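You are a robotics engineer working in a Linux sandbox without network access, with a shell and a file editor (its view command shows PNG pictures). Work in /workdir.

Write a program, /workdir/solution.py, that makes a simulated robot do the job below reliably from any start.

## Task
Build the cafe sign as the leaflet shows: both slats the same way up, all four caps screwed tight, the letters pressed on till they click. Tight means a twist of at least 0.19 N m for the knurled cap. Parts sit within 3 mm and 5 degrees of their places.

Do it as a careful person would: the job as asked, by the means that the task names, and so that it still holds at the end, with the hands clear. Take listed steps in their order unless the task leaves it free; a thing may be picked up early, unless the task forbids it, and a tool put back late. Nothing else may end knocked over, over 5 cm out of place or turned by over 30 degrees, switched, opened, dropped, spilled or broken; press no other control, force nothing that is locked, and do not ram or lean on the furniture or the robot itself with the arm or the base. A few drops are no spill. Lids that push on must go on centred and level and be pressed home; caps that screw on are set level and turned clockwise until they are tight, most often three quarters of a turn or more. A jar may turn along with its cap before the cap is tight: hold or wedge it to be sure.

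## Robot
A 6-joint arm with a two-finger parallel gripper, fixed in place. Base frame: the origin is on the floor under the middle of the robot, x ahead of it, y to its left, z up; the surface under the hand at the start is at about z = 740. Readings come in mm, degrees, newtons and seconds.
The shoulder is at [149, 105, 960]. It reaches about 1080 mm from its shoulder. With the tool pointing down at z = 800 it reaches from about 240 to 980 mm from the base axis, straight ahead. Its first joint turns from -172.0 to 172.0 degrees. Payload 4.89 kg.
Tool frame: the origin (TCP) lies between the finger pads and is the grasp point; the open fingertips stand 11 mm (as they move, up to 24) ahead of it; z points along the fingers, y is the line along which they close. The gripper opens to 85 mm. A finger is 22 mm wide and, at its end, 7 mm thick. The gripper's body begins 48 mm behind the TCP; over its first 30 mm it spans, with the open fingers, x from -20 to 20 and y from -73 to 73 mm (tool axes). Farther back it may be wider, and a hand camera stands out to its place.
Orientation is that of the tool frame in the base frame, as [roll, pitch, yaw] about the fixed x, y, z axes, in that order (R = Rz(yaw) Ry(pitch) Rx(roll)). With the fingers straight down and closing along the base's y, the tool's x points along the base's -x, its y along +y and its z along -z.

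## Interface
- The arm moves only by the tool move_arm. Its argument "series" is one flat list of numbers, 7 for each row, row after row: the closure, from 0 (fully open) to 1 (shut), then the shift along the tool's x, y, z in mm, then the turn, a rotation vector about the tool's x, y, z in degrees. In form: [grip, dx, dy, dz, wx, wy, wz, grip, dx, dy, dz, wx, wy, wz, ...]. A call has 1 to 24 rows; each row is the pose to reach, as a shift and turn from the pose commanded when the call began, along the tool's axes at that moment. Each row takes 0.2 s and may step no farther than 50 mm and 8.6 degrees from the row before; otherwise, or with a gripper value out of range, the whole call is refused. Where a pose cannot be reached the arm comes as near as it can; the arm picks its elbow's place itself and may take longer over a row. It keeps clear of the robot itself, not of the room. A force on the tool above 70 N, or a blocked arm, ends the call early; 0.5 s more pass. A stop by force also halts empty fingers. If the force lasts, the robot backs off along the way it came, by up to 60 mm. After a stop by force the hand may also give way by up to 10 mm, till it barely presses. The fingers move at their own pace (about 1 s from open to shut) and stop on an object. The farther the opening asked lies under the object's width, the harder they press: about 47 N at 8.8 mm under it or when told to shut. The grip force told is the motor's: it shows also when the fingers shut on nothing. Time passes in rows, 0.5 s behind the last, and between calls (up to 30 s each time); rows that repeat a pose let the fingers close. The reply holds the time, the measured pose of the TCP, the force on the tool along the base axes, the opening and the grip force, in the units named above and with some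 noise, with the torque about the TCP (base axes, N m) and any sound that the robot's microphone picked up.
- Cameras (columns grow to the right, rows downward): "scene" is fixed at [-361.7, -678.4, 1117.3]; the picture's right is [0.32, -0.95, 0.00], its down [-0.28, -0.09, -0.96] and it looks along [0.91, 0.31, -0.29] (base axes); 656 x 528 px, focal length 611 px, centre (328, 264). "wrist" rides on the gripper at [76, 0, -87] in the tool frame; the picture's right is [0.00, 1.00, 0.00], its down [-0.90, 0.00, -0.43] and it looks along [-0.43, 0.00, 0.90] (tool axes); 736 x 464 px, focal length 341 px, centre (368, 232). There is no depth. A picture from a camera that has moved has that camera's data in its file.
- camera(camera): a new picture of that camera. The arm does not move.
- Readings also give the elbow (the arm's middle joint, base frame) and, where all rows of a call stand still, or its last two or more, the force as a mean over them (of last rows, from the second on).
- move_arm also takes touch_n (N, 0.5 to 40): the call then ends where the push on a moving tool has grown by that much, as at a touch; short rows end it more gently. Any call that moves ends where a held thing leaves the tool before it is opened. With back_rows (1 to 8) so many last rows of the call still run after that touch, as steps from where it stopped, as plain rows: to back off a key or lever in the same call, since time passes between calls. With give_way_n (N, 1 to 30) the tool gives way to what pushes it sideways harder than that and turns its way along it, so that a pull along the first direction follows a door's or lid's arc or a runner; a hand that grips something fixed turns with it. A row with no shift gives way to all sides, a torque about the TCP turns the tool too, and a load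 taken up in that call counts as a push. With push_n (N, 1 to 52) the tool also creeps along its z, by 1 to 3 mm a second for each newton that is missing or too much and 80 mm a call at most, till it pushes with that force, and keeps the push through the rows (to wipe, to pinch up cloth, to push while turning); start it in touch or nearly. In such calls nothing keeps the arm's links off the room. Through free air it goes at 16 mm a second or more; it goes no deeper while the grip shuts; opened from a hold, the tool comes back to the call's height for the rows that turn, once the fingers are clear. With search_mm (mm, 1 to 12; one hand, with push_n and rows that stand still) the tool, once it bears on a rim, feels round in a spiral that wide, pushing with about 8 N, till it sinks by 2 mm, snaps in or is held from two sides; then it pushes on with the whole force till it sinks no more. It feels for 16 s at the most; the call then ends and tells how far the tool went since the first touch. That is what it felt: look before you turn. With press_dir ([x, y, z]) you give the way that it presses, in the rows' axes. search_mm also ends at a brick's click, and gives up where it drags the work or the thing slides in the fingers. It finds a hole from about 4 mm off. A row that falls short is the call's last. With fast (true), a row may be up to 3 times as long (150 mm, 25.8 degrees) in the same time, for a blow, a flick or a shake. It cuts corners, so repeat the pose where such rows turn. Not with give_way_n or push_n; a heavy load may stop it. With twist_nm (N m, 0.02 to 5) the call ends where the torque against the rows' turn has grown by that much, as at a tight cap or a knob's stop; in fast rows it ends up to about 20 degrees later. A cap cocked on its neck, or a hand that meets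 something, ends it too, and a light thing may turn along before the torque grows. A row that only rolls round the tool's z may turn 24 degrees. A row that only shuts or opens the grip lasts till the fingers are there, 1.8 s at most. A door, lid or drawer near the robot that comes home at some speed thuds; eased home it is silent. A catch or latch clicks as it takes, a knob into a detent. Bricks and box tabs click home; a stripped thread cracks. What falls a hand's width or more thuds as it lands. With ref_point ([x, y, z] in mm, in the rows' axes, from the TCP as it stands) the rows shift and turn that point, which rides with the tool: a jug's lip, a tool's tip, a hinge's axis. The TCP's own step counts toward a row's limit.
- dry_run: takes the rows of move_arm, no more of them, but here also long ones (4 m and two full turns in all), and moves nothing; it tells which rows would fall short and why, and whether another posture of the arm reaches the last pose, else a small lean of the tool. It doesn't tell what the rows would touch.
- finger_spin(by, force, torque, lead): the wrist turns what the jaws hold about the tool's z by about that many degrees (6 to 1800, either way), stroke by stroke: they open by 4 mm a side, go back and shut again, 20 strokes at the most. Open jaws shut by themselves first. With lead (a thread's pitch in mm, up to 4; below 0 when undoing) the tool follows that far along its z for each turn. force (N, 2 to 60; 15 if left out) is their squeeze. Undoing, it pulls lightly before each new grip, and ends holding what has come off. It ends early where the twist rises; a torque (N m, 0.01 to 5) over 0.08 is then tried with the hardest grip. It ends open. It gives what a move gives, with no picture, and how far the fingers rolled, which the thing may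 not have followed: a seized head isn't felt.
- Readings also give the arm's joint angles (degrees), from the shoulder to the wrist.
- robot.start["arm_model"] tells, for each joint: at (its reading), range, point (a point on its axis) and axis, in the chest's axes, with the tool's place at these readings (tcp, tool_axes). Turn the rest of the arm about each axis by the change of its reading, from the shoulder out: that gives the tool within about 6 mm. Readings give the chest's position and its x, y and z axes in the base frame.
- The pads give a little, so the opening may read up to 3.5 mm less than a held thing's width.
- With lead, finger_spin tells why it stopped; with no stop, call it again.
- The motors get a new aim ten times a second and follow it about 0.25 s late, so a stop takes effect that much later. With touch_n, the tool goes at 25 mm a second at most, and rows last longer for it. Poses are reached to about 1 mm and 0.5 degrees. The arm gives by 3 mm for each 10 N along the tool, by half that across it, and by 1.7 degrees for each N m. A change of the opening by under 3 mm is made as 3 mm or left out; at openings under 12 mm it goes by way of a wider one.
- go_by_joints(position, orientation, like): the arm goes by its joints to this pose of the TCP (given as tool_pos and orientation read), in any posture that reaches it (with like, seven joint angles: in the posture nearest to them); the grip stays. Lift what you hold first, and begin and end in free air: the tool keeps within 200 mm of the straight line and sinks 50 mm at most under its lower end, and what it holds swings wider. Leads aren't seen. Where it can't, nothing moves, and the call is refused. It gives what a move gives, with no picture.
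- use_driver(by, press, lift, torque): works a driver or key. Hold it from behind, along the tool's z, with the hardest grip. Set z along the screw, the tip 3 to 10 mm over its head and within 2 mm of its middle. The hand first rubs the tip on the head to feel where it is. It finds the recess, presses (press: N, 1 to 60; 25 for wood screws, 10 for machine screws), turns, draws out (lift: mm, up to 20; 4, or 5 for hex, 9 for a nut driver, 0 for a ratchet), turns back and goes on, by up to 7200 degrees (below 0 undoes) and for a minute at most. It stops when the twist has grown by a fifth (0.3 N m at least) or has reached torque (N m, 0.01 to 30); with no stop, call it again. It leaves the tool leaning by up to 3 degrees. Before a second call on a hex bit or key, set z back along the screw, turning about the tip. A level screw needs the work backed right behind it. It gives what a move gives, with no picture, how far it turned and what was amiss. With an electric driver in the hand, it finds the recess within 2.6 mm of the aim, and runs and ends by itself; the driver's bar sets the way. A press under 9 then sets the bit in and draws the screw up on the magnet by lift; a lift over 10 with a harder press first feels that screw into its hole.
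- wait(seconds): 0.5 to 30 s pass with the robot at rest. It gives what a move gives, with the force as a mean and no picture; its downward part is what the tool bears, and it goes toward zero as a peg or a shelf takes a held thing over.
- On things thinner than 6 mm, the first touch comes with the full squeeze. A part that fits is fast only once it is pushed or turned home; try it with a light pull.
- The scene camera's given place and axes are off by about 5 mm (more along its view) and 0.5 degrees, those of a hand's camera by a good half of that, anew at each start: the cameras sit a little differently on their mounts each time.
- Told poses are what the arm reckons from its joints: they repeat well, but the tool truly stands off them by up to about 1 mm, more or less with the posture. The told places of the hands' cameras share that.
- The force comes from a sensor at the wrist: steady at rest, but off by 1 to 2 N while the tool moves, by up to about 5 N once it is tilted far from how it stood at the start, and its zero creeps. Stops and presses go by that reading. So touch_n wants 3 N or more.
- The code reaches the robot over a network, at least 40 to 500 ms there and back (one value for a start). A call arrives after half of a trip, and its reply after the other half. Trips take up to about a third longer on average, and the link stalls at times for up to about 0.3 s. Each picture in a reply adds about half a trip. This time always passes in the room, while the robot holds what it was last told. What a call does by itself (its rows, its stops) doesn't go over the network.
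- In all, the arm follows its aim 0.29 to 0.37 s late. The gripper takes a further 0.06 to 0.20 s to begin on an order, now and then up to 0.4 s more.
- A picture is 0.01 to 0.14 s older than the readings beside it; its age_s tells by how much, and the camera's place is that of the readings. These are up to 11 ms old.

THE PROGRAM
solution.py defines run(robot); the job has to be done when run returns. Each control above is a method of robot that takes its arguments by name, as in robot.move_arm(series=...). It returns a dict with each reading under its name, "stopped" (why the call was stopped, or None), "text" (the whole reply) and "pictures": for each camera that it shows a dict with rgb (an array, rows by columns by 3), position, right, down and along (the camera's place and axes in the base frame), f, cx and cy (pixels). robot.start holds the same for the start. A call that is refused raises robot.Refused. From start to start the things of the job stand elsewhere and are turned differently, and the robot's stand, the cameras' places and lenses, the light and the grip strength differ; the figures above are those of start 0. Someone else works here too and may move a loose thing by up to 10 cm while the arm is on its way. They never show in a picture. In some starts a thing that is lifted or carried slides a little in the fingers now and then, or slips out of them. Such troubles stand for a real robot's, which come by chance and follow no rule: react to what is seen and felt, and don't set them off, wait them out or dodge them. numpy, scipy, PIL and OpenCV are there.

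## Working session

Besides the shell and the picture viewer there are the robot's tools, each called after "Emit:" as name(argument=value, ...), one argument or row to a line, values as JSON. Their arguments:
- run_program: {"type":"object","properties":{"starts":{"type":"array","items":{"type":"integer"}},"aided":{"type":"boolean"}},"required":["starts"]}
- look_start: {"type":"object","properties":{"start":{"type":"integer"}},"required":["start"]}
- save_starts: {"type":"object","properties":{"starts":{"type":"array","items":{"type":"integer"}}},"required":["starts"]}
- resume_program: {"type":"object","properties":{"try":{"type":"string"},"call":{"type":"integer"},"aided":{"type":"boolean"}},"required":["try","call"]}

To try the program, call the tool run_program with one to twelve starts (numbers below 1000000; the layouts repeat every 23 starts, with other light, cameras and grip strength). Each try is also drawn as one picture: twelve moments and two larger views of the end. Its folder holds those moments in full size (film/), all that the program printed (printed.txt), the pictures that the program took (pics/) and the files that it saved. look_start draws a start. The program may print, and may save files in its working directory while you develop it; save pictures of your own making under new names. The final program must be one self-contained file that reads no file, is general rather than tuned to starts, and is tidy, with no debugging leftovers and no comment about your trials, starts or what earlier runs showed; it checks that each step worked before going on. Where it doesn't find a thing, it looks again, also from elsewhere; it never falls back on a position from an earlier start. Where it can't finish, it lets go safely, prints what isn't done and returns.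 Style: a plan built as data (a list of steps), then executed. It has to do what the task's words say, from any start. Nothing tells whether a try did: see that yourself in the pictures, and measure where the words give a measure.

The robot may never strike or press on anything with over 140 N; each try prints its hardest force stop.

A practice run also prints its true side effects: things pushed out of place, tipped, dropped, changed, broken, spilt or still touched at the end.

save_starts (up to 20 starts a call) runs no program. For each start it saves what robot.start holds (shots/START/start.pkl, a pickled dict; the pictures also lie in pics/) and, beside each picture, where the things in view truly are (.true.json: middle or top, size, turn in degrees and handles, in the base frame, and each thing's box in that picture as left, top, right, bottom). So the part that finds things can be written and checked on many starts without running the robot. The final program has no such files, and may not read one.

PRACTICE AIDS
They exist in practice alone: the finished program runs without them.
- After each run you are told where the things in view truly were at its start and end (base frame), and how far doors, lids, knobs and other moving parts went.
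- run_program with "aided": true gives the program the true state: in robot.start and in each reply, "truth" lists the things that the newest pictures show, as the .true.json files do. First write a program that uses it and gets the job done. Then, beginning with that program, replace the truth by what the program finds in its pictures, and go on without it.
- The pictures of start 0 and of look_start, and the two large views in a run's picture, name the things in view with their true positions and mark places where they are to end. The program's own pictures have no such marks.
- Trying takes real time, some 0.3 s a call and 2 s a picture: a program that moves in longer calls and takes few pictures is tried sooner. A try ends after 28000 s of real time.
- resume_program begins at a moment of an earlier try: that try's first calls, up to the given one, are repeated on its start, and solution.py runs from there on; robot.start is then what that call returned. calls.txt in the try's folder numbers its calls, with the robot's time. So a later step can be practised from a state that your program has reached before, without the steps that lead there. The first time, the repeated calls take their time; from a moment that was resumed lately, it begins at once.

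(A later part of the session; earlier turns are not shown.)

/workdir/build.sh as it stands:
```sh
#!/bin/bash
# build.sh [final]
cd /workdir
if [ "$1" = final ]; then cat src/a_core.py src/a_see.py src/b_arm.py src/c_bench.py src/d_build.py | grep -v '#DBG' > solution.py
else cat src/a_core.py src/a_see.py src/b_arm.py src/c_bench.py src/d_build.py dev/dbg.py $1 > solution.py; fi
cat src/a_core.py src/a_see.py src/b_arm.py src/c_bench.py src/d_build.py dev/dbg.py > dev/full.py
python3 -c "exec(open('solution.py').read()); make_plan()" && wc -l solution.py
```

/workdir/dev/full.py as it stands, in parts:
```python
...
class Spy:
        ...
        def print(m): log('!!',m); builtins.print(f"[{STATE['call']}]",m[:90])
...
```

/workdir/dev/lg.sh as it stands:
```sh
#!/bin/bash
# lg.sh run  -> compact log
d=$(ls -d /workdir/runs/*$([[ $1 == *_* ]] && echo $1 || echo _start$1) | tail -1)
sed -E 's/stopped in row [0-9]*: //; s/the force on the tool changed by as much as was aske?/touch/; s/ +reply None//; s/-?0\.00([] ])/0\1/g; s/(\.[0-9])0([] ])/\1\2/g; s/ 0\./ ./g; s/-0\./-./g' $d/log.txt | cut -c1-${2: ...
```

View /workdir/dev/a.jpg

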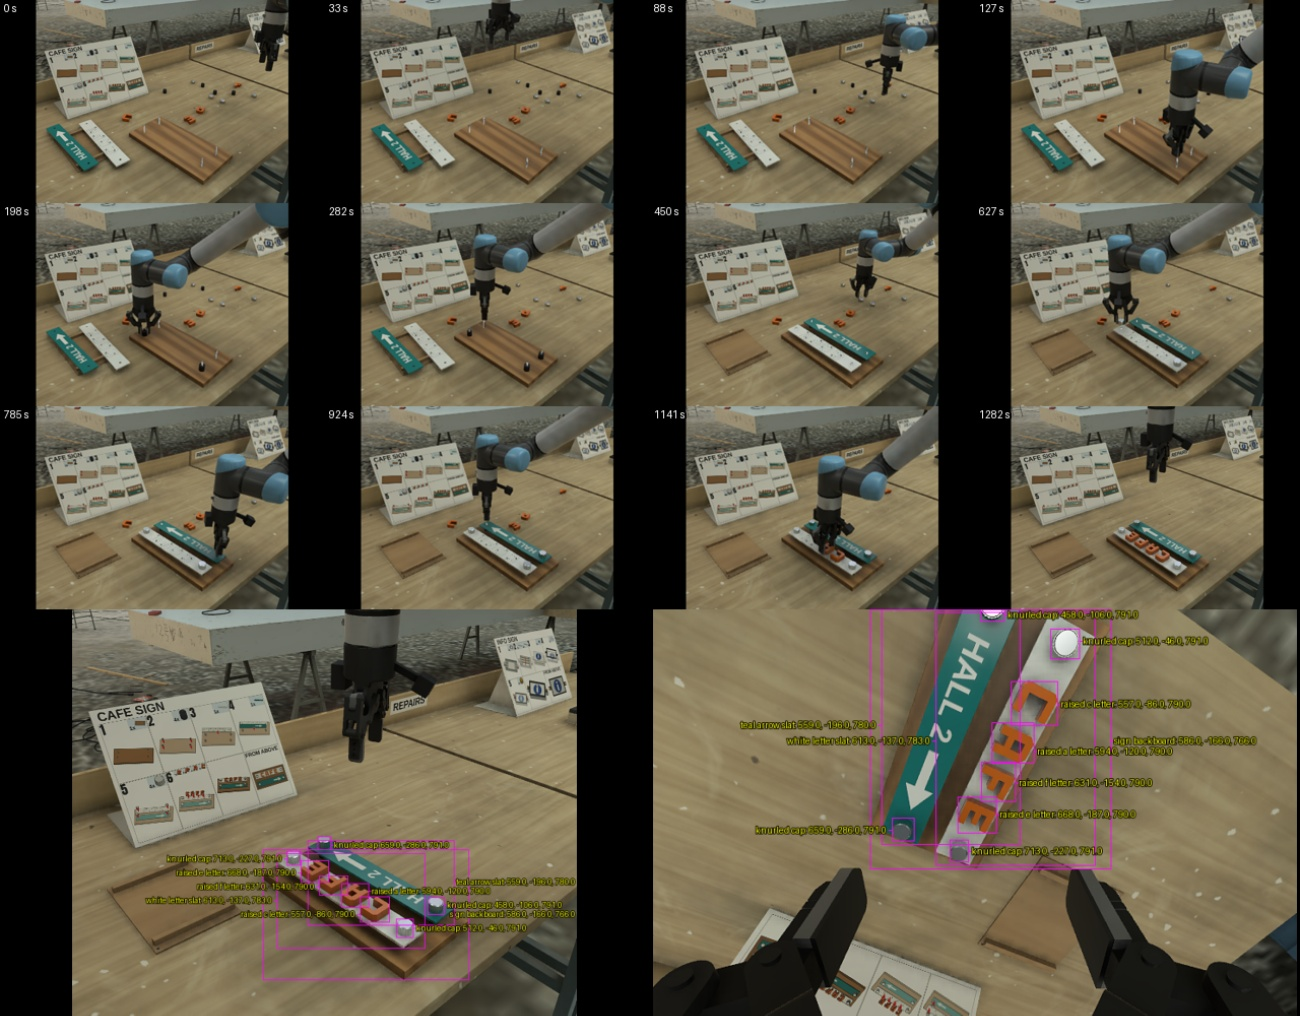

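Emit:
run_program(
  starts=[242,243,244,245,246,247,248,249,250,251,252],
)

```text
start 242: the program ran to its end; ended at 1050 s after 589 calls; force stops 0; side effects: none; picture: runs/033_start242/film.png
truly, at the start (base frame, mm): sign backboard middle [454.0, 629.0, 766.0], turned -45.0 degrees; sign spacer middle [672.0, 257.0, 750.0], turned -26.0 degrees; sign spacer middle [711.0, 293.0, 750.0], turned 50.0 degrees; sign spacer middle [692.0, 191.0, 750.0], turned 155.0 degrees; sign spacer middle [726.0, 247.0, 750.0], turned 53.0 degrees; teal arrow slat middle [233.0, 867.0, 758.0], turned 47.0 degrees; white letter slat middle [328.0, 840.0, 761.0], turned 48.0 degrees; knurled cap middle [814.0, 480.0, 748.0], turned -82.0 degrees; knurled cap middle [443.0, 352.0, 748.0], turned -153.0 degrees; knurled cap middle [658.0, 696.0, 748.0], turned 30.0 degrees; knurled cap middle [663.0, 417.0, 748.0], turned 147.0 degrees; raised f letter middle [406.0, 472.0, 747.0], turned -18.0 degrees; raised e letter middle [729.0, 590.0, 747.0], turned 93.0 degrees; raised c letter middle [708.0, 490.0, 747.0], turned 152.0 degrees; raised a letter middle [840.0, 558.0, 747.0], turned 80.0 degrees
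truly, at the end (base frame, mm): sign backboard middle [452.0, 628.0, 766.0], turned -46.0 degrees; sign spacer middle [576.0, 559.0, 768.0], turned 128.0 degrees; sign spacer middle [519.0, 503.0, 768.0], turned -171.0 degrees; teal arrow slat middle [423.0, 600.0, 780.0], turned -45.0 degrees; white letter slat middle [480.0, 656.0, 783.0], turned -46.0 degrees; knurled cap middle [387.0, 752.0, 791.0], turned 177.0 degrees; knurled cap middle [576.0, 559.0, 791.0], turned -152.0 degrees; knurled cap middle [518.0, 503.0, 791.0], turned 31.0 degrees; knurled cap middle [329.0, 696.0, 791.0], turned 162.0 degrees; raised f letter middle [498.0, 638.0, 790.0], turned -46.0 degrees; raised e letter middle [533.0, 602.0, 790.0], turned -45.0 degrees; raised c letter middle [428.0, 710.0, 790.0], turned -46.0 degrees; raised a letter middle [463.0, 674.0, 790.0], turned -46.0 degrees
The sign is built.

start 243: the program ran to its end; ended at 1185 s after 609 calls; force stops 0; side effects: none; picture: runs/033_start243/film.png
truly, at the start (base frame, mm): sign backboard middle [411.0, 512.0, 766.0], turned -93.0 degrees; sign spacer middle [653.0, 306.0, 750.0], turned 160.0 degrees; sign spacer middle [685.0, 357.0, 750.0], turned 10.0 degrees; sign spacer middle [505.0, 244.0, 750.0], turned 142.0 degrees; sign spacer middle [643.0, 407.0, 750.0], turned 144.0 degrees; teal arrow slat middle [340.0, 897.0, 758.0], turned 45.0 degrees; white letter slat middle [372.0, 821.0, 761.0], turned 47.0 degrees; knurled cap middle [688.0, 461.0, 748.0], turned -147.0 degrees; knurled cap middle [920.0, 198.0, 748.0], turned 106.0 degrees; knurled cap middle [573.0, 742.0, 748.0], turned -105.0 degrees; knurled cap middle [848.0, 335.0, 748.0], turned 72.0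 degrees; raised f letter middle [796.0, 238.0, 747.0], turned -55.0 degrees; raised e letter middle [693.0, 588.0, 747.0], turned 39.0 degrees; raised c letter middle [648.0, 679.0, 747.0], turned 139.0 degrees; raised a letter middle [947.0, 542.0, 747.0], turned 12.0 degrees
truly, at the end (base frame, mm): sign backboard middle [410.0, 511.0, 766.0], turned -93.0 degrees; sign spacer middle [363.0, 379.0, 768.0], turned 30.0 degrees; sign spacer middle [443.0, 374.0, 768.0], turned 163.0 degrees; teal arrow slat middle [450.0, 510.0, 780.0], turned 87.0 degrees; white letter slat middle [370.0, 514.0, 783.0], turned 87.0 degrees; knurled cap middle [457.0, 644.0, 791.0], turned -57.0 degrees; knurled cap middle [443.0, 374.0, 791.0], turned 138.0 degrees; knurled cap middle [363.0, 379.0, 791.0], turned 159.0 degrees; knurled cap middle [377.0, 648.0, 791.0], turned 102.0 degrees; raised f letter middle [371.0, 539.0, 791.0], turned 87.0 degrees; raised e letter middle [374.0, 589.0, 791.0], turned 87.0 degrees; raised c letter middle [366.0, 439.0, 790.0], turned 87.0 degrees; raised a letter middle [369.0, 489.0, 790.0], turned 87.0 degrees
The sign is built.

start 244: the program ran to its end; ended at 1345 s after 724 calls; force stops 0; side effects: none; picture: runs/033_start244/film.png
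truly, at the start (base frame, mm): sign backboard middle [527.0, 607.0, 766.0], turned -61.0 degrees; sign spacer middle [855.0, 318.0, 750.0], turned 156.0 degrees; sign spacer middle [757.0, 195.0, 750.0], turned 162.0 degrees; sign spacer middle [699.0, 406.0, 750.0], turned 170.0 degrees; sign spacer middle [737.0, 502.0, 750.0], turned -73.0 degrees; teal arrow slat middle [281.0, 844.0, 758.0], turned 46.0 degrees; white letter slat middle [323.0, 771.0, 761.0], turned 41.0 degrees; knurled cap middle [341.0, 507.0, 748.0], turned -71.0 degrees; knurled cap middle [484.0, 289.0, 748.0], turned -153.0 degrees; knurled cap middle [806.0, 548.0, 748.0], turned -61.0 degrees; knurled cap middle [710.0, 267.0, 748.0], turned 24.0 degrees; raised f letter middle [638.0, 297.0, 747.0], turned -73.0 degrees; raised e letter middle [924.0, 442.0, 747.0], turned -157.0 degrees; raised c letter middle [432.0, 403.0, 747.0], turned -7.0 degrees; raised a letter middle [760.0, 349.0, 747.0], turned -52.0 degrees
truly, at the end (base frame, mm): sign backboard middle [526.0, 607.0, 766.0], turned -63.0 degrees; sign spacer middle [553.0, 469.0, 768.0], turned -174.0 degrees; sign spacer middle [624.0, 505.0, 768.0], turned -41.0 degrees; teal arrow slat middle [490.0, 589.0, 780.0], turned -63.0 degrees; white letter slat middle [561.0, 626.0, 783.0], turned -63.0 degrees; knurled cap middle [428.0, 709.0, 791.0], turned -105.0 degrees; knurled cap middle [623.0, 506.0, 791.0], turned -165.0 degrees; knurled cap middle [552.0, 469.0, 791.0], turned -69.0 degrees; knurled cap middle [500.0, 746.0, 791.0], turned -42.0 degrees; raised f letter middle [572.0, 604.0, 790.0], turned -62.0 degrees; raised e letter middle [595.0, 560.0, 790.0], turned -62.0 degrees; raised c letter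 middle [527.0, 693.0, 790.0], turned -62.0 degrees; raised a letter middle [549.0, 649.0, 790.0], turned -63.0 degrees
Setback: the arm was stopped on its way (stopped in row 6: the held thing left the tool; the commanded pose is now the measured one)
The sign is built.

start 245: the program ran to its end; ended at 1152 s after 632 calls; force stops 0; side effects: none; picture: runs/033_start245/film.png
truly, at the start (base frame, mm): sign backboard middle [433.0, 637.0, 766.0], turned -51.0 degrees; sign spacer middle [697.0, 422.0, 750.0], turned 41.0 degrees; sign spacer middle [420.0, 457.0, 750.0], turned -48.0 degrees; sign spacer middle [833.0, 348.0, 750.0], turned -157.0 degrees; sign spacer middle [268.0, 511.0, 750.0], turned -124.0 degrees; teal arrow slat middle [177.0, 884.0, 758.0], turned 45.0 degrees; white letter slat middle [254.0, 841.0, 761.0], turned 38.0 degrees; knurled cap middle [525.0, 396.0, 748.0], turned -122.0 degrees; knurled cap middle [591.0, 285.0, 748.0], turned -138.0 degrees; knurled cap middle [634.0, 152.0, 748.0], turned -161.0 degrees; knurled cap middle [643.0, 415.0, 748.0], turned 59.0 degrees; raised f letter middle [619.0, 651.0, 747.0], turned -140.0 degrees; raised e letter middle [680.0, 312.0, 747.0], turned -113.0 degrees; raised c letter middle [309.0, 303.0, 747.0], turned 40.0 degrees; raised a letter middle [740.0, 529.0, 747.0], turned 162.0 degrees
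truly, at the end (base frame, mm): sign backboard middle [433.0, 634.0, 766.0], turned -52.0 degrees; sign spacer middle [547.0, 553.0, 768.0], turned 106.0 degrees; sign spacer middle [486.0, 503.0, 768.0], turned -142.0 degrees; teal arrow slat middle [402.0, 608.0, 780.0], turned -52.0 degrees; white letter slat middle [465.0, 658.0, 783.0], turned -52.0 degrees; knurled cap middle [317.0, 715.0, 791.0], turned -126.0 degrees; knurled cap middle [548.0, 553.0, 791.0], turned -130.0 degrees; knurled cap middle [485.0, 503.0, 791.0], turned -131.0 degrees; knurled cap middle [380.0, 764.0, 791.0], turned -38.0 degrees; raised f letter middle [480.0, 639.0, 790.0], turned -52.0 degrees; raised e letter middle [511.0, 600.0, 790.0], turned -52.0 degrees; raised c letter middle [418.0, 717.0, 790.0], turned -52.0 degrees; raised a letter middle [449.0, 678.0, 790.0], turned -51.0 degrees
The sign is built.

start 246: the program ran to its end; ended at 1178 s after 597 calls; force stops 0; side effects: none; picture: runs/033_start246/film.png
truly, at the start (base frame, mm): sign backboard middle [395.0, 542.0, 766.0], turned 125.0 degrees; sign spacer middle [611.0, 584.0, 750.0], turned -150.0 degrees; sign spacer middle [569.0, 329.0, 750.0], turned -142.0 degrees; sign spacer middle [630.0, 251.0, 750.0], turned 104.0 degrees; sign spacer middle [455.0, 175.0, 750.0], turned -69.0 degrees; teal arrow slat middle [176.0, 813.0, 758.0], turned 45.0 degrees; white letter slat middle [209.0, 740.0, 761.0], turned 46.0 degrees; knurled cap middle [583.0, 186.0, 748.0], turned -112.0 degrees; knurled cap middle [356.0, 321.0, 748.0], turned -14.0 degrees; knurled cap middle [706.0, 557.0, 748.0], turned -150.0 degrees; knurled cap middle [691.0, 237.0, 748.0], turned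 77.0 degrees; raised f letter middle [536.0, 230.0, 747.0], turned 106.0 degrees; raised e letter middle [721.0, 349.0, 747.0], turned -100.0 degrees; raised c letter middle [764.0, 262.0, 747.0], turned 159.0 degrees; raised a letter middle [729.0, 458.0, 747.0], turned 82.0 degrees
truly, at the end (base frame, mm): sign backboard middle [391.0, 540.0, 766.0], turned 124.0 degrees; sign spacer middle [500.0, 450.0, 768.0], turned 165.0 degrees; sign spacer middle [434.0, 406.0, 768.0], turned -50.0 degrees; teal arrow slat middle [357.0, 518.0, 780.0], turned -56.0 degrees; white letter slat middle [424.0, 562.0, 783.0], turned -56.0 degrees; knurled cap middle [500.0, 451.0, 791.0], turned -106.0 degrees; knurled cap middle [434.0, 406.0, 791.0], turned -19.0 degrees; knurled cap middle [282.0, 629.0, 791.0], turned -157.0 degrees; knurled cap middle [348.0, 674.0, 791.0], turned 18.0 degrees; raised f letter middle [438.0, 541.0, 790.0], turned -56.0 degrees; raised e letter middle [466.0, 500.0, 790.0], turned -56.0 degrees; raised c letter middle [382.0, 624.0, 790.0], turned -56.0 degrees; raised a letter middle [410.0, 583.0, 790.0], turned -57.0 degrees
The sign is built.

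start 247: the program ran to its end; ended at 59 s after 39 calls; force stops 0; side effects: none; picture: runs/033_start247/film.png
truly, at the start (base frame, mm): sign backboard middle [509.0, 527.0, 766.0], turned -41.0 degrees; sign spacer middle [514.0, 161.0, 750.0], turned -70.0 degrees; sign spacer middle [608.0, 123.0, 750.0], turned -119.0 degrees; sign spacer middle [687.0, 346.0, 750.0], turned 20.0 degrees; sign spacer middle [622.0, 289.0, 750.0], turned -19.0 degrees; teal arrow slat middle [315.0, 810.0, 758.0], turned 41.0 degrees; white letter slat middle [402.0, 764.0, 761.0], turned 45.0 degrees; knurled cap middle [792.0, 204.0, 748.0], turned -120.0 degrees; knurled cap middle [726.0, 314.0, 748.0], turned 158.0 degrees; knurled cap middle [548.0, 201.0, 748.0], turned 129.0 degrees; knurled cap middle [913.0, 307.0, 748.0], turned 44.0 degrees; raised f letter middle [720.0, 525.0, 747.0], turned 6.0 degrees; raised e letter middle [804.0, 509.0, 747.0], turned 147.0 degrees; raised c letter middle [604.0, 671.0, 747.0], turned -27.0 degrees; raised a letter middle [903.0, 436.0, 747.0], turned -88.0 degrees
truly, at the end (base frame, mm): sign backboard middle [509.0, 527.0, 766.0], turned -41.0 degrees; sign spacer middle [514.0, 161.0, 750.0], turned -70.0 degrees; sign spacer middle [608.0, 123.0, 750.0], turned -119.0 degrees; sign spacer middle [687.0, 346.0, 750.0], turned 20.0 degrees; sign spacer middle [622.0, 289.0, 750.0], turned -19.0 degrees; teal arrow slat middle [315.0, 810.0, 758.0], turned 41.0 degrees; white letter slat middle [402.0, 764.0, 761.0], turned 45.0 degrees; knurled cap middle [792.0, 204.0, 748.0], turned -120.0 degrees; knurled cap middle [726.0, 314.0, 748.0], turned 158.0 degrees; knurled cap middle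 [548.0, 201.0, 748.0], turned 129.0 degrees; knurled cap middle [913.0, 307.0, 748.0], turned 44.0 degrees; raised f letter middle [720.0, 525.0, 747.0], turned 6.0 degrees; raised e letter middle [804.0, 509.0, 747.0], turned 147.0 degrees; raised c letter middle [604.0, 671.0, 747.0], turned -27.0 degrees; raised a letter middle [903.0, 436.0, 747.0], turned -88.0 degrees
Setback: the arm was stopped on its way (out of reach)
Setback: the arm was stopped on its way (out of reach)
Setback: the arm was stopped on its way (out of reach)
Setback: the arm was stopped on its way (out of reach)
Setback: the arm was stopped on its way (out of reach)
Setback: the arm was stopped on its way (out of reach)
Setback: the arm was stopped on its way (out of reach)
Setback: the arm was stopped on its way (out of reach)
Not done: find the board and the parts; calibrate the wrist camera; gauge the height of the table; choose the top of the sign; have all studs within reach; put a spacer on the upper left stud; put a spacer on the upper right stud; put a spacer on the lower left stud; put a spacer on the lower right stud; lay the white slat on the upper studs; lay the teal slat on the lower studs; set a cap on the upper left stud; screw the upper left cap tight; set a cap on the upper right stud; screw the upper right cap tight; set a cap on the lower left stud; screw the lower left cap tight; set a cap on the lower right stud; screw the lower right cap tight; set the letter C on its pins; press the letter C till it clicks; set the letter A on its pins; press the letter A till it clicks; set the letter F on its pins; press the letter F till it clicks; set the letter E on its pins; press the letter E till it clicks; check the finished sign

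start 248: the program ran to its end; ended at 1252 s after 563 calls; force stops 0; side effects: none; picture: runs/033_start248/film.png
truly, at the start (base frame, mm): sign backboard middle [369.0, 511.0, 766.0], turned 30.0 degrees; sign spacer middle [686.0, 445.0, 750.0], turned 72.0 degrees; sign spacer middle [840.0, 588.0, 750.0], turned -76.0 degrees; sign spacer middle [627.0, 177.0, 750.0], turned -173.0 degrees; sign spacer middle [646.0, 647.0, 750.0], turned -169.0 degrees; teal arrow slat middle [247.0, 884.0, 758.0], turned 45.0 degrees; white letter slat middle [313.0, 828.0, 761.0], turned 49.0 degrees; knurled cap middle [767.0, 396.0, 748.0], turned 113.0 degrees; knurled cap middle [550.0, 376.0, 748.0], turned 113.0 degrees; knurled cap middle [649.0, 499.0, 748.0], turned 42.0 degrees; knurled cap middle [784.0, 278.0, 748.0], turned 11.0 degrees; raised f letter middle [596.0, 613.0, 747.0], turned 3.0 degrees; raised e letter middle [685.0, 241.0, 747.0], turned 53.0 degrees; raised c letter middle [699.0, 594.0, 747.0], turned 137.0 degrees; raised a letter middle [439.0, 778.0, 747.0], turned -69.0 degrees
truly, at the end (base frame, mm): sign backboard middle [366.0, 509.0, 766.0], turned 30.0 degrees; sign spacer middle [269.0, 408.0, 768.0], turned 117.0 degrees; sign spacer middle [503.0, 541.0, 768.0], turned -38.0 degrees; sign spacer middle [229.0, 477.0, 768.0], turned -179.0 degrees; teal arrow slat middle [387.0, 475.0, 780.0], turned 30.0 degrees; white letter slat middle [345.0, 544.0, 783.0], turned 30.0 degrees; knurled cap middle [464.0, 611.0, 791.0], turned 59.0 degrees; knurled cap middle [503.0, 542.0, 791.0], turned 140.0 degrees; knurled cap middle [229.0, 477.0, 791.0], turned 15.0 degrees; knurled cap middle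 [269.0, 407.0, 791.0], turned 47.0 degrees; raised f letter middle [367.0, 557.0, 791.0], turned 29.0 degrees; raised e letter middle [411.0, 582.0, 791.0], turned 30.0 degrees; raised c letter middle [280.0, 507.0, 791.0], turned 30.0 degrees; raised a letter middle [324.0, 532.0, 791.0], turned 30.0 degrees
The sign is built.

start 249: the program ran to its end; ended at 1449 s after 659 calls; force stops 0; side effects: none; picture: runs/033_start249/film.png
truly, at the start (base frame, mm): sign backboard middle [390.0, 511.0, 766.0], turned -132.0 degrees; sign spacer middle [696.0, 588.0, 750.0], turned 103.0 degrees; sign spacer middle [666.0, 328.0, 750.0], turned -119.0 degrees; sign spacer middle [622.0, 377.0, 750.0], turned -156.0 degrees; sign spacer middle [943.0, 566.0, 750.0], turned -127.0 degrees; teal arrow slat middle [340.0, 824.0, 758.0], turned 46.0 degrees; white letter slat middle [388.0, 747.0, 761.0], turned 42.0 degrees; knurled cap middle [810.0, 131.0, 748.0], turned 177.0 degrees; knurled cap middle [609.0, 247.0, 748.0], turned 30.0 degrees; knurled cap middle [737.0, 338.0, 748.0], turned 137.0 degrees; knurled cap middle [639.0, 424.0, 748.0], turned 30.0 degrees; raised f letter middle [586.0, 334.0, 747.0], turned -118.0 degrees; raised e letter middle [740.0, 420.0, 747.0], turned 154.0 degrees; raised c letter middle [607.0, 700.0, 747.0], turned 11.0 degrees; raised a letter middle [789.0, 527.0, 747.0], turned 6.0 degrees
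truly, at the end (base frame, mm): sign backboard middle [392.0, 509.0, 766.0], turned -133.0 degrees; sign spacer middle [270.0, 439.0, 768.0], turned 116.0 degrees; sign spacer middle [455.0, 634.0, 768.0], turned -138.0 degrees; sign spacer middle [328.0, 384.0, 768.0], turned -130.0 degrees; sign spacer middle [513.0, 581.0, 768.0], turned -65.0 degrees; teal arrow slat middle [421.0, 482.0, 780.0], turned 47.0 degrees; white letter slat middle [362.0, 538.0, 783.0], turned 47.0 degrees; knurled cap middle [513.0, 580.0, 791.0], turned -100.0 degrees; knurled cap middle [270.0, 439.0, 793.0], turned 143.0 degrees; knurled cap middle [328.0, 384.0, 791.0], turned 110.0 degrees; knurled cap middle [455.0, 635.0, 791.0], turned -59.0 degrees; raised f letter middle [380.0, 556.0, 791.0], turned 46.0 degrees; raised e letter middle [414.0, 592.0, 791.0], turned 47.0 degrees; raised c letter middle [311.0, 483.0, 791.0], turned 47.0 degrees; raised a letter middle [345.0, 520.0, 791.0], turned 47.0 degrees
Setback: the arm was stopped on its way (stopped in row 6: the held thing left the tool; the commanded pose is now the measured one)
The sign is built.

start 250: the program ran to its end; ended at 1407 s after 661 calls; force stops 0; side effects: none; picture: runs/033_start250/film.png
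truly, at the start (base frame, mm): sign backboard middle [658.0, 465.0, 766.0], turned 136.0 degrees; sign spacer middle [660.0, 223.0, 750.0], turned -171.0 degrees; sign spacer middle [603.0, 318.0, 750.0], turned -180.0 degrees; sign spacer middle [935.0, 324.0, 750.0], turned -127.0 degrees; sign spacer middle [793.0, 507.0, 750.0], turned -100.0 degrees; teal arrow slat middle [332.0, 756.0, 758.0], turned 44.0 degrees; white letter slat middle [422.0, 713.0, 761.0], turned 42.0 degrees; knurled cap middle [866.0, 366.0, 748.0], turned 67.0 degrees; knurled cap middle [780.0, 154.0, 748.0], turned -57.0 degrees; knurled cap middle [679.0, 142.0, 748.0], turned 128.0 degrees; knurled cap middle [524.0, 268.0, 748.0], turned -108.0 degrees; raised f letter middle [856.0, 11.0, 747.0], turned -87.0 degrees; raised e letter middle [749.0, 209.0, 747.0], turned 177.0 degrees; raised c letter middle [877.0, 295.0, 747.0], turned -112.0 degrees; raised a letter middle [912.0, 124.0, 747.0], turned -59.0 degrees
truly, at the end (base frame, mm): sign backboard middle [674.0, 434.0, 766.0], turned 139.0 degrees; sign spacer middle [803.0, 375.0, 768.0], turned -106.0 degrees; sign spacer middle [749.0, 315.0, 768.0], turned -81.0 degrees; teal arrow slat middle [647.0, 404.0, 780.0], turned -41.0 degrees; white letter slat middle [700.0, 465.0, 783.0], turned -42.0 degrees; knurled cap middle [749.0, 315.0, 791.0], turned 144.0 degrees; knurled cap middle [802.0, 375.0, 791.0], turned -25.0 degrees; knurled cap middle [547.0, 493.0, 791.0], turned 121.0 degrees; knurled cap middle [600.0, 553.0, 791.0], turned 157.0 degrees; raised f letter middle [719.0, 448.0, 790.0], turned -42.0 degrees; raised e letter middle [756.0, 415.0, 790.0], turned -42.0 degrees; raised c letter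 middle [644.0, 514.0, 790.0], turned -42.0 degrees; raised a letter middle [682.0, 481.0, 790.0], turned -42.0 degrees
The sign is built.

start 251: the program ran to its end; ended at 2371 s after 1063 calls; force stops 0; side effects: none; picture: runs/033_start251/film.png
truly, at the start (base frame, mm): sign backboard middle [565.0, 470.0, 766.0], turned -143.0 degrees; sign spacer middle [817.0, 309.0, 750.0], turned 32.0 degrees; sign spacer middle [703.0, 40.0, 750.0], turned -116.0 degrees; sign spacer middle [593.0, 289.0, 750.0], turned -10.0 degrees; sign spacer middle [721.0, 315.0, 750.0], turned 136.0 degrees; teal arrow slat middle [359.0, 771.0, 758.0], turned 43.0 degrees; white letter slat middle [417.0, 714.0, 761.0], turned 45.0 degrees; knurled cap middle [930.0, 159.0, 748.0], turned 142.0 degrees; knurled cap middle [438.0, 284.0, 748.0], turned -77.0 degrees; knurled cap middle [751.0, 218.0, 748.0], turned 110.0 degrees; knurled cap middle [606.0, 61.0, 748.0], turned 45.0 degrees; raised f letter middle [883.0, 127.0, 747.0], turned -114.0 degrees; raised e letter middle [604.0, 198.0, 747.0], turned 18.0 degrees; raised c letter middle [1028.0, 380.0, 747.0], turned -159.0 degrees; raised a letter middle [842.0, 178.0, 747.0], turned -35.0 degrees
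truly, at the end (base frame, mm): sign backboard middle [561.0, 467.0, 766.0], turned -141.0 degrees; sign spacer middle [691.0, 522.0, 768.0], turned -23.0 degrees; sign spacer middle [482.0, 351.0, 768.0], turned 163.0 degrees; teal arrow slat middle [586.0, 437.0, 780.0], turned 39.0 degrees; white letter slat middle [536.0, 497.0, 783.0], turned 39.0 degrees; knurled cap middle [691.0, 522.0, 791.0], turned -147.0 degrees; knurled cap middle [431.0, 413.0, 791.0], turned -150.0 degrees; knurled cap middle [640.0, 584.0, 791.0], turned 9.0 degrees; knurled cap middle [482.0, 351.0, 791.0], turned 82.0 degrees; raised f letter middle [555.0, 513.0, 790.0], turned 39.0 degrees; raised e letter middle [594.0, 545.0, 790.0], turned 39.0 degrees; raised c letter middle [478.0, 450.0, 790.0], turned 39.0 degrees; raised a letter middle [516.0, 481.0, 790.0], turned 39.0 degrees
Setback: the fingers did not get the cap
Setback: the cap can't be held the way that its seat needs
The sign is built.

start 252: the program ran to its end; ended at 1262 s after 751 calls; force stops 0; side effects: none; picture: runs/033_start252/film.png
truly, at the start (base frame, mm): sign backboard middle [467.0, 608.0, 766.0], turned -45.0 degrees; sign spacer middle [373.0, 515.0, 750.0], turned 52.0 degrees; sign spacer middle [692.0, 223.0, 750.0], turned 62.0 degrees; sign spacer middle [516.0, 726.0, 750.0], turned 162.0 degrees; sign spacer middle [644.0, 498.0, 750.0], turned 115.0 degrees; teal arrow slat middle [247.0, 884.0, 758.0], turned 45.0 degrees; white letter slat middle [301.0, 842.0, 761.0], turned 45.0 degrees; knurled cap middle [705.0, 542.0, 748.0], turned 131.0 degrees; knurled cap middle [711.0, 96.0, 748.0], turned 16.0 degrees; knurled cap middle [794.0,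 414.0, 748.0], turned 150.0 degrees; knurled cap middle [709.0, 379.0, 748.0], turned 116.0 degrees; raised f letter middle [595.0, 398.0, 747.0], turned 37.0 degrees; raised e letter middle [667.0, 314.0, 747.0], turned 111.0 degrees; raised c letter middle [772.0, 586.0, 747.0], turned -18.0 degrees; raised a letter middle [600.0, 705.0, 747.0], turned -13.0 degrees
truly, at the end (base frame, mm): sign backboard middle [466.0, 605.0, 766.0], turned -46.0 degrees; sign spacer middle [589.0, 536.0, 768.0], turned 90.0 degrees; sign spacer middle [400.0, 729.0, 768.0], turned 50.0 degrees; sign spacer middle [342.0, 673.0, 768.0], turned 166.0 degrees; sign spacer middle [532.0, 480.0, 768.0], turned -175.0 degrees; teal arrow slat middle [438.0, 576.0, 780.0], turned -46.0 degrees; white letter slat middle [494.0, 632.0, 783.0], turned -46.0 degrees; knurled cap middle [400.0, 729.0, 791.0], turned 50.0 degrees; knurled cap middle [532.0, 480.0, 791.0], turned 48.0 degrees; knurled cap middle [589.0, 536.0, 791.0], turned 172.0 degrees; knurled cap middle [343.0, 673.0, 791.0], turned 131.0 degrees; raised f letter middle [512.0, 614.0, 790.0], turned -46.0 degrees; raised e letter middle [547.0, 578.0, 790.0], turned -45.0 degrees; raised c letter middle [442.0, 686.0, 790.0], turned -45.0 degrees; raised a letter middle [477.0, 650.0, 790.0], turned -46.0 degrees
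Setback: the fingers did not get the spacer
The sign is built.
```

```bash
cd /workdir; head -20 runs/033_start247/calls.txt; ls runs/033_start247/pics | head; ls runs/033_start249 ; ls runs/033_start249/pics | wc -l; ls runs/033_start249/pics | head -4; grep -n finger_spin runs/033_start249/calls.txt; ./build.sh
```

```text
1 2.4 s move_arm
2 3.9 s wait
3 4.5 s camera
4 8.2 s move_arm
5 9.6 s wait
6 10.0 s camera
7 12.6 s move_arm
8 14.5 s wait
9 15.9 s move_arm
10 17.2 s move_arm
11 18.4 s move_arm
12 20.3 s wait
13 21.7 s move_arm
14 22.9 s move_arm
15 24.1 s move_arm
16 26.2 s wait
17 27.6 s move_arm
18 28.8 s move_arm
19 30.0 s move_arm
20 31.9 s wait
000_scene.json
000_scene.png
000_wrist.json
000_wrist.png
003_wrist.json
003_wrist.png
007_wrist.json
007_wrist.png
calls.txt
film
film.png
pics
printed.txt
solution.py
266
000_scene.json
000_scene.png
000_wrist.json
000_wrist.png
287:287 512.5 s finger_spin
351:351 700.6 s finger_spin
352:352 773.3 s finger_spin
465:465 1053.4 s finger_spin
466:466 1085.4 s finger_spin
532:532 1236.0 s finger_spin
1888 solution.py
```

Emit:
run_program(
  starts=[247,249,251,250],
  aided=true,
)

```text
start 247: the program ran to its end; ended at 59 s after 39 calls; force stops 0; side effects: none; picture: runs/034_start247/film.png
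truly, at the start (base frame, mm): sign backboard middle [509.0, 527.0, 766.0], turned -41.0 degrees; sign spacer middle [514.0, 161.0, 750.0], turned -70.0 degrees; sign spacer middle [608.0, 123.0, 750.0], turned -119.0 degrees; sign spacer middle [687.0, 346.0, 750.0], turned 20.0 degrees; sign spacer middle [622.0, 289.0, 750.0], turned -19.0 degrees; teal arrow slat middle [315.0, 810.0, 758.0], turned 41.0 degrees; white letter slat middle [402.0, 764.0, 761.0], turned 45.0 degrees; knurled cap middle [792.0, 204.0, 748.0], turned -120.0 degrees; knurled cap middle [726.0, 314.0, 748.0], turned 158.0 degrees; knurled cap middle [548.0, 201.0, 748.0], turned 129.0 degrees; knurled cap middle [913.0, 307.0, 748.0], turned 44.0 degrees; raised f letter middle [720.0, 525.0, 747.0], turned 6.0 degrees; raised e letter middle [804.0, 509.0, 747.0], turned 147.0 degrees; raised c letter middle [604.0, 671.0, 747.0], turned -27.0 degrees; raised a letter middle [903.0, 436.0, 747.0], turned -88.0 degrees
truly, at the end (base frame, mm): sign backboard middle [509.0, 527.0, 766.0], turned -41.0 degrees; sign spacer middle [514.0, 161.0, 750.0], turned -70.0 degrees; sign spacer middle [608.0, 123.0, 750.0], turned -119.0 degrees; sign spacer middle [687.0, 346.0, 750.0], turned 20.0 degrees; sign spacer middle [622.0, 289.0, 750.0], turned -19.0 degrees; teal arrow slat middle [315.0, 810.0, 758.0], turned 41.0 degrees; white letter slat middle [402.0, 764.0, 761.0], turned 45.0 degrees; knurled cap middle [792.0, 204.0, 748.0], turned -120.0 degrees; knurled cap middle [726.0, 314.0, 748.0], turned 158.0 degrees; knurled cap middle [548.0, 201.0, 748.0], turned 129.0 degrees; knurled cap middle [913.0, 307.0, 748.0], turned 44.0 degrees; raised f letter middle [720.0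, 525.0, 747.0], turned 6.0 degrees; raised e letter middle [804.0, 509.0, 747.0], turned 147.0 degrees; raised c letter middle [604.0, 671.0, 747.0], turned -27.0 degrees; raised a letter middle [903.0, 436.0, 747.0], turned -88.0 degrees
[7] Setback: the arm was stopped on its way (out of reach)
[11] Setback: the arm was stopped on its way (out of reach)
[15] Setback: the arm was stopped on its way (out of reach)
[19] Setback: the arm was stopped on its way (out of reach)
[23] Setback: the arm was stopped on its way (out of reach)
[27] Setback: the arm was stopped on its way (out of reach)
[31] Setback: the arm was stopped on its way (out of reach)
[35] Setback: the arm was stopped on its way (out of reach)
[39] Not done: find the board and the parts; calibrate the wrist camera; gauge the height of th

start 249: the program ran to its end; ended at 1839 s after 954 calls; force stops 0; side effects: none; picture: runs/034_start249/film.png
truly, at the start (base frame, mm): sign backboard middle [390.0, 511.0, 766.0], turned -132.0 degrees; sign spacer middle [696.0, 588.0, 750.0], turned 103.0 degrees; sign spacer middle [666.0, 328.0, 750.0], turned -119.0 degrees; sign spacer middle [622.0, 377.0, 750.0], turned -156.0 degrees; sign spacer middle [943.0, 566.0, 750.0], turned -127.0 degrees; teal arrow slat middle [340.0, 824.0, 758.0], turned 46.0 degrees; white letter slat middle [388.0, 747.0, 761.0], turned 42.0 degrees; knurled cap middle [810.0, 131.0, 748.0], turned 177.0 degrees; knurled cap middle [609.0, 247.0, 748.0], turned 30.0 degrees; knurled cap middle [737.0, 338.0, 748.0], turned 137.0 degrees; knurled cap middle [639.0, 424.0, 748.0], turned 30.0 degrees; raised f letter middle [586.0, 334.0, 747.0], turned -118.0 degrees; raised e letter middle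 [740.0, 420.0, 747.0], turned 154.0 degrees; raised c letter middle [607.0, 700.0, 747.0], turned 11.0 degrees; raised a letter middle [789.0, 527.0, 747.0], turned 6.0 degrees
truly, at the end (base frame, mm): sign backboard middle [392.0, 509.0, 766.0], turned -132.0 degrees; sign spacer middle [272.0, 436.0, 768.0], turned 153.0 degrees; sign spacer middle [332.0, 382.0, 768.0], turned -78.0 degrees; sign spacer middle [453.0, 636.0, 768.0], turned -172.0 degrees; sign spacer middle [512.0, 582.0, 768.0], turned -66.0 degrees; teal arrow slat middle [422.0, 482.0, 780.0], turned 48.0 degrees; white letter slat middle [362.0, 535.0, 783.0], turned 48.0 degrees; knurled cap middle [512.0, 582.0, 791.0], turned -101.0 degrees; knurled cap middle [272.0, 435.0, 791.0], turned 2.0 degrees; knurled cap middle [332.0, 382.0, 791.0], turned 153.0 degrees; knurled cap middle [453.0, 636.0, 791.0], turned -52.0 degrees; raised f letter middle [379.0, 554.0, 790.0], turned 48.0 degrees; raised e letter middle [413.0, 591.0, 790.0], turned 48.0 degrees; raised c letter middle [312.0, 479.0, 790.0], turned 48.0 degrees; raised a letter middle [345.0, 517.0, 790.0], turned 48.0 degrees
[64] Setback: the arm was stopped on its way (stopped in row 13: the held thing left the tool; 
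[255] Setback: the fingers did not get the spacer
[756] Setback: the arm was stopped on its way (stopped in row 11: the held thing left the tool; 
[954] The sign is built.

start 251: the program ran to its end; ended at 1601 s after 806 calls; force stops 0; side effects: none; picture: runs/034_start251/film.png
truly, at the start (base frame, mm): sign backboard middle [565.0, 470.0, 766.0], turned -143.0 degrees; sign spacer middle [817.0, 309.0, 750.0], turned 32.0 degrees; sign spacer middle [703.0, 40.0, 750.0], turned -116.0 degrees; sign spacer middle [593.0, 289.0, 750.0], turned -10.0 degrees; sign spacer middle [721.0, 315.0, 750.0], turned 136.0 degrees; teal arrow slat middle [359.0, 771.0, 758.0], turned 43.0 degrees; white letter slat middle [417.0, 714.0, 761.0], turned 45.0 degrees; knurled cap middle [930.0, 159.0, 748.0], turned 142.0 degrees; knurled cap middle [438.0, 284.0, 748.0], turned -77.0 degrees; knurled cap middle [751.0, 218.0, 748.0], turned 110.0 degrees; knurled cap middle [606.0, 61.0, 748.0], turned 45.0 degrees; raised f letter middle [883.0, 127.0, 747.0], turned -114.0 degrees; raised e letter middle [604.0, 198.0, 747.0], turned 18.0 degrees; raised c letter middle [1028.0, 380.0, 747.0], turned -159.0 degrees; raised a letter middle [842.0, 178.0, 747.0], turned -35.0 degrees
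truly, at the end (base frame, mm): sign backboard middle [566.0, 467.0, 766.0], turned -143.0 degrees; sign spacer middle [482.0, 353.0, 768.0], turned 60.0 degrees; sign spacer middle [697.0, 517.0, 768.0], turned -28.0 degrees; teal arrow slat middle [590.0, 436.0, 780.0], turned 38.0 degrees; white letter slat middle [541.0, 498.0, 783.0], turned 37.0 degrees; knurled cap middle [483.0, 353.0, 791.0], turned 105.0 degrees; knurled cap middle [434.0, 417.0, 791.0], turned -88.0 degrees; knurled cap middle [648.0, 581.0, 791.0], turned 82.0 degrees; knurled cap middle [697.0, 518.0, 791.0], turned 127.0 degrees; raised f letter middle [561.0, 514.0, 791.0], turned 37.0 degrees; raised e letter middle [601.0, 544.0, 791.0], turned 37.0 degrees; raised c letter middle [481.0, 453.0, 791.0], turned 38.0 degrees; raised a letter middle [521.0, 483.0, 791.0], turned 37.0 degrees
[454] Setback: the cap has slipped out of the fingers
[806] The sign is built.

start 250: the program ran to its end; ended at 1465 s after 564 calls; force stops 0; side effects: none; picture: runs/034_start250/film.png
truly, at the start (base frame, mm): sign backboard middle [658.0, 465.0, 766.0], turned 136.0 degrees; sign spacer middle [660.0, 223.0, 750.0], turned -171.0 degrees; sign spacer middle [603.0, 318.0, 750.0], turned -180.0 degrees; sign spacer middle [935.0, 324.0, 750.0], turned -127.0 degrees; sign spacer middle [793.0, 507.0, 750.0], turned -100.0 degrees; teal arrow slat middle [332.0, 756.0, 758.0], turned 44.0 degrees; white letter slat middle [422.0, 713.0, 761.0], turned 42.0 degrees; knurled cap middle [866.0, 366.0, 748.0], turned 67.0 degrees; knurled cap middle [780.0, 154.0, 748.0], turned -57.0 degrees; knurled cap middle [679.0, 142.0, 748.0], turned 128.0 degrees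; knurled cap middle [524.0, 268.0, 748.0], turned -108.0 degrees; raised f letter middle [856.0, 11.0, 747.0], turned -87.0 degrees; raised e letter middle [749.0, 209.0, 747.0], turned 177.0 degrees; raised c letter middle [877.0, 295.0, 747.0], turned -112.0 degrees; raised a letter middle [912.0, 124.0, 747.0], turned -59.0 degrees
truly, at the end (base frame, mm): sign backboard middle [654.0, 463.0, 766.0], turned 136.0 degrees; sign spacer middle [778.0, 397.0, 768.0], turned -111.0 degrees; sign spacer middle [723.0, 339.0, 768.0], turned -93.0 degrees; teal arrow slat middle [626.0, 435.0, 780.0], turned -44.0 degrees; white letter slat middle [681.0, 492.0, 783.0], turned -44.0 degrees; knurled cap middle [778.0, 397.0, 791.0], turned 88.0 degrees; knurled cap middle [722.0, 340.0, 791.0], turned -25.0 degrees; knurled cap middle [529.0, 528.0, 791.0], turned 128.0 degrees; knurled cap middle [585.0, 586.0, 791.0], turned -140.0 degrees; raised f letter middle [699.0, 475.0, 790.0], turned -45.0 degrees; raised e letter middle [735.0, 440.0, 790.0], turned -45.0 degrees; raised c letter middle [628.0, 544.0, 791.0], turned -44.0 degrees; raised a letter middle [664.0, 509.0, 791.0], turned -44.0 degrees
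[564] The sign is built.
```

```bash
cd /workdir && dev/lg.sh 034_start247 250 | head -12; echo; sed -n '255,356p' runs/033_start249/calls.txt | awk '{printf "%s:%s(%s) ", $1,$4,int($2-p); p=$2}'; echo; echo; grep -h -E " (stroke|spin) " runs/034_start249/log.txt | grep -v -E "p[0-9]+    spin" | cut -c1-150 | head -30; grep -h -A1 " stroke False" runs/034_start249/log.txt | cut -c1-250
```

```text
0 0s p0 STEP find the board and the parts
7 12s p2    short [-53.2 409.6 306.3] [-185.42 377.12 305.0] [369.57 18.07] [86.9 -10.6 0 113.7 103.0 89.8 -18.1]
7 12s p2 !! Setback: the arm was stopped on its way (out of reach)
10 17s p2 STEP find the board and the parts
11 18s p2    short [-55.7 408.6 306.5] [-313.29 347.4 305.0] [370.01 18.3] [87.2 -10.7 0 113.8 103.0 89.7 -18.2]
11 18s p2 !! Setback: the arm was stopped on its way (out of reach)
14 22s p2 STEP find the board and the parts
15 24s p2    short [-58.6 408.1 306.3] [-78.72 401.69 305.0] [369.93 18.39] [87.6 -10.6 0 113.7 103.0 89.7 -18.3]
15 24s p2 !! Setback: the arm was stopped on its way (out of reach)
18 28s p2 STEP find the board and the parts
19 30s p2    short [-61.4 407.5 306.4] [-185.42 377.12 305.0] [369.7 18.49] [88.0 -10.6 0 113.7 103.0 89.7 -18.5]
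19 30s p2 !! Setback: the arm was stopped on its way (out of reach)

255:move_arm(427) 256:move_arm(1) 257:wait(1) 258:camera(0) 259:move_arm(1) 260:wait(1) 261:move_arm(3) 262:wait(1) 263:camera(0) 264:move_arm(1) 265:move_arm(1) 266:move_arm(1) 267:move_arm(1) 268:move_arm(1) 269:move_arm(2) 270:wait(1) 271:camera(0) 272:move_arm(1) 273:move_arm(3) 274:wait(1) 275:camera(0) 276:move_arm(3) 277:wait(1) 278:camera(0) 279:move_arm(1) 280:move_arm(2) 281:move_arm(2) 282:move_arm(4) 283:move_arm(2) 284:move_arm(3) 285:move_arm(1) 286:move_arm(2) 287:finger_spin(30) 288:move_arm(1) 289:move_arm(3) 290:wait(1) 291:camera(0) 292:move_arm(4) 293:wait(1) 294:camera(0) 295:move_arm(2) 296:wait(1) 297:move_arm(1) 298:move_arm(1) 299:wait(1) 300:camera(0) 301:move_arm(1) 302:wait(1) 303:move_arm(3) 304:wait(1) 305:camera(0) 306:move_arm(1) 307:move_arm(1) 308:move_arm(1) 309:move_arm(1) 310:move_arm(1) 311:move_arm(1) 312:move_arm(1) 313:move_arm(1) 314:move_arm(1) 315:move_arm(1) 316:wait(1) 317:camera(0) 318:move_arm(18) 319:wait(1) 320:camera(0) 321:move_arm(2) 322:wait(1) 323:camera(0) 324:move_arm(1) 325:move_arm(1) 326:move_arm(1) 327:move_arm(1) 328:move_arm(1) 329:move_arm(1) 330:wait(1) 331:camera(0) 332:move_arm(7) 333:wait(1) 334:camera(0) 335:move_arm(1) 336:move_arm(2) 337:wait(1) 338:camera(0) 339:move_arm(5) 340:move_arm(3) 341:wait(1) 342:camera(0) 343:move_arm(1) 344:move_arm(2) 345:move_arm(1) 346:move_arm(4) 347:move_arm(1) 348:move_arm(3) 349:move_arm(2) 350:move_arm(1) 351:finger_spin(65) 352:finger_spin(72) 353:move_arm(1) 354:move_arm(3) 355:wait(1) 356:camera(0) 

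507 931s p128  stroke True [271.80 437.70 70.06] -162.00 [-2.90 2.80 2.70] [0.15 -0.21 0.02] 24.80 17.80
511 942s p128  stroke True [271.70 437.20 67.86] -162.28 [-2.00 2.80 2.90] [-0.02 -0.18 0.01] 24.40 17.00
515 954s p128  stroke True [271.30 437.00 66.46] -162.03 [-5.40 -1.30 4.00] [0.03 -0.23 0.13] 24.40 17.00
519 968s p128  stroke True [271.70 437.40 66.56] -162.27 [-3.00 3.00 3.40] [-0.04 -0.26 0.12] 24.80 17.90
523 981s p128  stroke False [271.90 436.50 66.46] -67.28 [-2.70 0.90 1.00] [0.01 -0.21 -0.14] 24.80 18.30
524 994s p128  spin [271.80 436.10 66.46] 0.00 2
566 1065s p135  stroke True [451.90 637.10 69.96] -162.20 [-1.70 0.30 3.30] [-0.07 -0.23 0.01] 24.80 17.60
570 1077s p135  stroke True [451.90 636.70 67.36] -162.27 [-1.70 0.20 3.30] [-0.02 -0.22 0.02] 24.80 17.50
574 1090s p135  stroke True [451.70 637.00 66.76] -162.10 [-1.60 0.30 4.00] [-0.04 -0.25 0.05] 24.80 16.60
578 1102s p135  stroke True [451.90 637.00 66.86] -162.29 [-1.40 0.00 3.60] [-0.01 -0.25 0.05] 24.10 17.80
582 1113s p135  stroke False [451.70 636.60 66.66] -42.39 [-0.40 2.40 -2.10] [-0.02 -0.21 -0.08] 24.80 19.30
583 1126s p135  spin [451.80 636.60 66.86] 8.00 2
634 1213s p143  stroke True [332.20 382.70 69.56] -161.18 [-2.60 3.10 2.80] [-0.05 -0.38 0.01] 24.80 18.00
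638 1225s p143  stroke True [331.90 382.60 67.76] -161.43 [-2.30 2.70 3.40] [-0.03 -0.22 0.01] 24.80 18.00
642 1239s p143  stroke True [331.60 381.50 66.76] -161.29 [-4.80 -0.50 4.10] [-0.09 -0.24 0.03] 24.40 18.10
646 1254s p143  stroke True [332.10 382.40 66.66] -161.51 [-2.10 -0.10 4.40] [0.00 -0.25 0.05] 24.40 17.70
650 1266s p143  stroke False [332.00 382.10 66.66] -16.79 [-1.30 1.10 0.40] [-0.02 -0.19 -0.03] 24.40 17.70
651 1278s p143  spin [332.10 382.20 66.76] 0.00 2
690 1343s p150  stroke True [511.70 582.50 70.36] -161.61 [-2.60 2.50 2.50] [0.04 -0.15 0.01] 24.80 17.60
694 1355s p150  stroke True [511.90 582.40 68.56] -161.76 [-2.30 3.60 2.80] [-0.04 -0.17 0.00] 24.40 17.50
698 1366s p150  stroke True [511.60 582.10 66.86] -162.07 [-5.60 -1.30 5.90] [0.04 -0.12 0.09] 24.40 16.90
702 1381s p150  stroke True [512.50 582.40 66.66] -161.80 [-1.30 2.40 3.70] [-0.05 -0.24 0.03] 24.80 17.70
706 1391s p150  stroke False [511.90 581.90 66.96] -4.41 [-1.30 0.00 2.00] [0.00 -0.17 -0.05] 24.40 17.10
707 1404s p150  spin [512.00 582.10 67.06] 0.00 2
523 981s p128  stroke False [271.90 436.50 66.46] -67.28 [-2.70 0.90 1.00] [0.01 -0.21 -0.14] 24.80 18.30
524 994s p128    reply None the twist at the wrist rose to the torque asked for [271.80 436.10 806.90] [-1.30 0.30 0.80] [-0.03 -0.21 -0.01] 38.00
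--
582 1113s p135  stroke False [451.70 636.60 66.66] -42.39 [-0.40 2.40 -2.10] [-0.02 -0.21 -0.08] 24.80 19.30
583 1126s p135    reply None the twist at the wrist rose to the torque asked for [451.80 636.60 807.30] [-1.30 0.70 0.50] [-0.09 -0.18 0.00] 37.60
--
650 1266s p143  stroke False [332.00 382.10 66.66] -16.79 [-1.30 1.10 0.40] [-0.02 -0.19 -0.03] 24.40 17.70
651 1278s p143    reply None the twist at the wrist rose to the torque asked for [332.10 382.20 807.20] [-1.40 0.10 0.80] [0.02 -0.18 -0.02] 36.40
--
706 1391s p150  stroke False [511.90 581.90 66.96] -4.41 [-1.30 0.00 2.00] [0.00 -0.17 -0.05] 24.40 17.10
707 1404s p150    reply None the twist at the wrist rose to the torque asked for [512.00 582.10 807.50] [-1.70 0.30 0.50] [-0.02 -0.27 0.00] 36.40
```

```bash
cd /workdir && cat runs/033_start247/pics/000_scene.json | tr -d ' \n' | cut -c1-300; echo; python3 -c "
import cv2; im=cv2.imread('runs/033_start247/film.png'); im=im[:400]; im2=cv2.imread('runs/033_start247/film.png')[600:]; import numpy as np; cv2.imwrite('dev/a.jpg',np.vstack([im,im2]))"
cat > /tmp/w.py <<'E'

def run(robot):
    print(robot.start.get('text','')[:900])
    r=robot.camera(camera='wrist')
    for t in r.get('truth',[]):
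        if t['centre'][2]>760 and 'leaflet' not in t['name']: print({k:v for k,v in t.items() if k not in('box','size')})
E
./build.sh /tmp/w.py
```

```text
{"position":[1078.9,-294.4,1057.9],"right":[0.7734,0.634,0.0],"down":[0.1447,-0.1766,-0.9736],"along":[-0.6172,0.7529,-0.2283],"f":522.1,"cx":328.0,"cy":264.0,"age_s":0.097}

1894 solution.py
```

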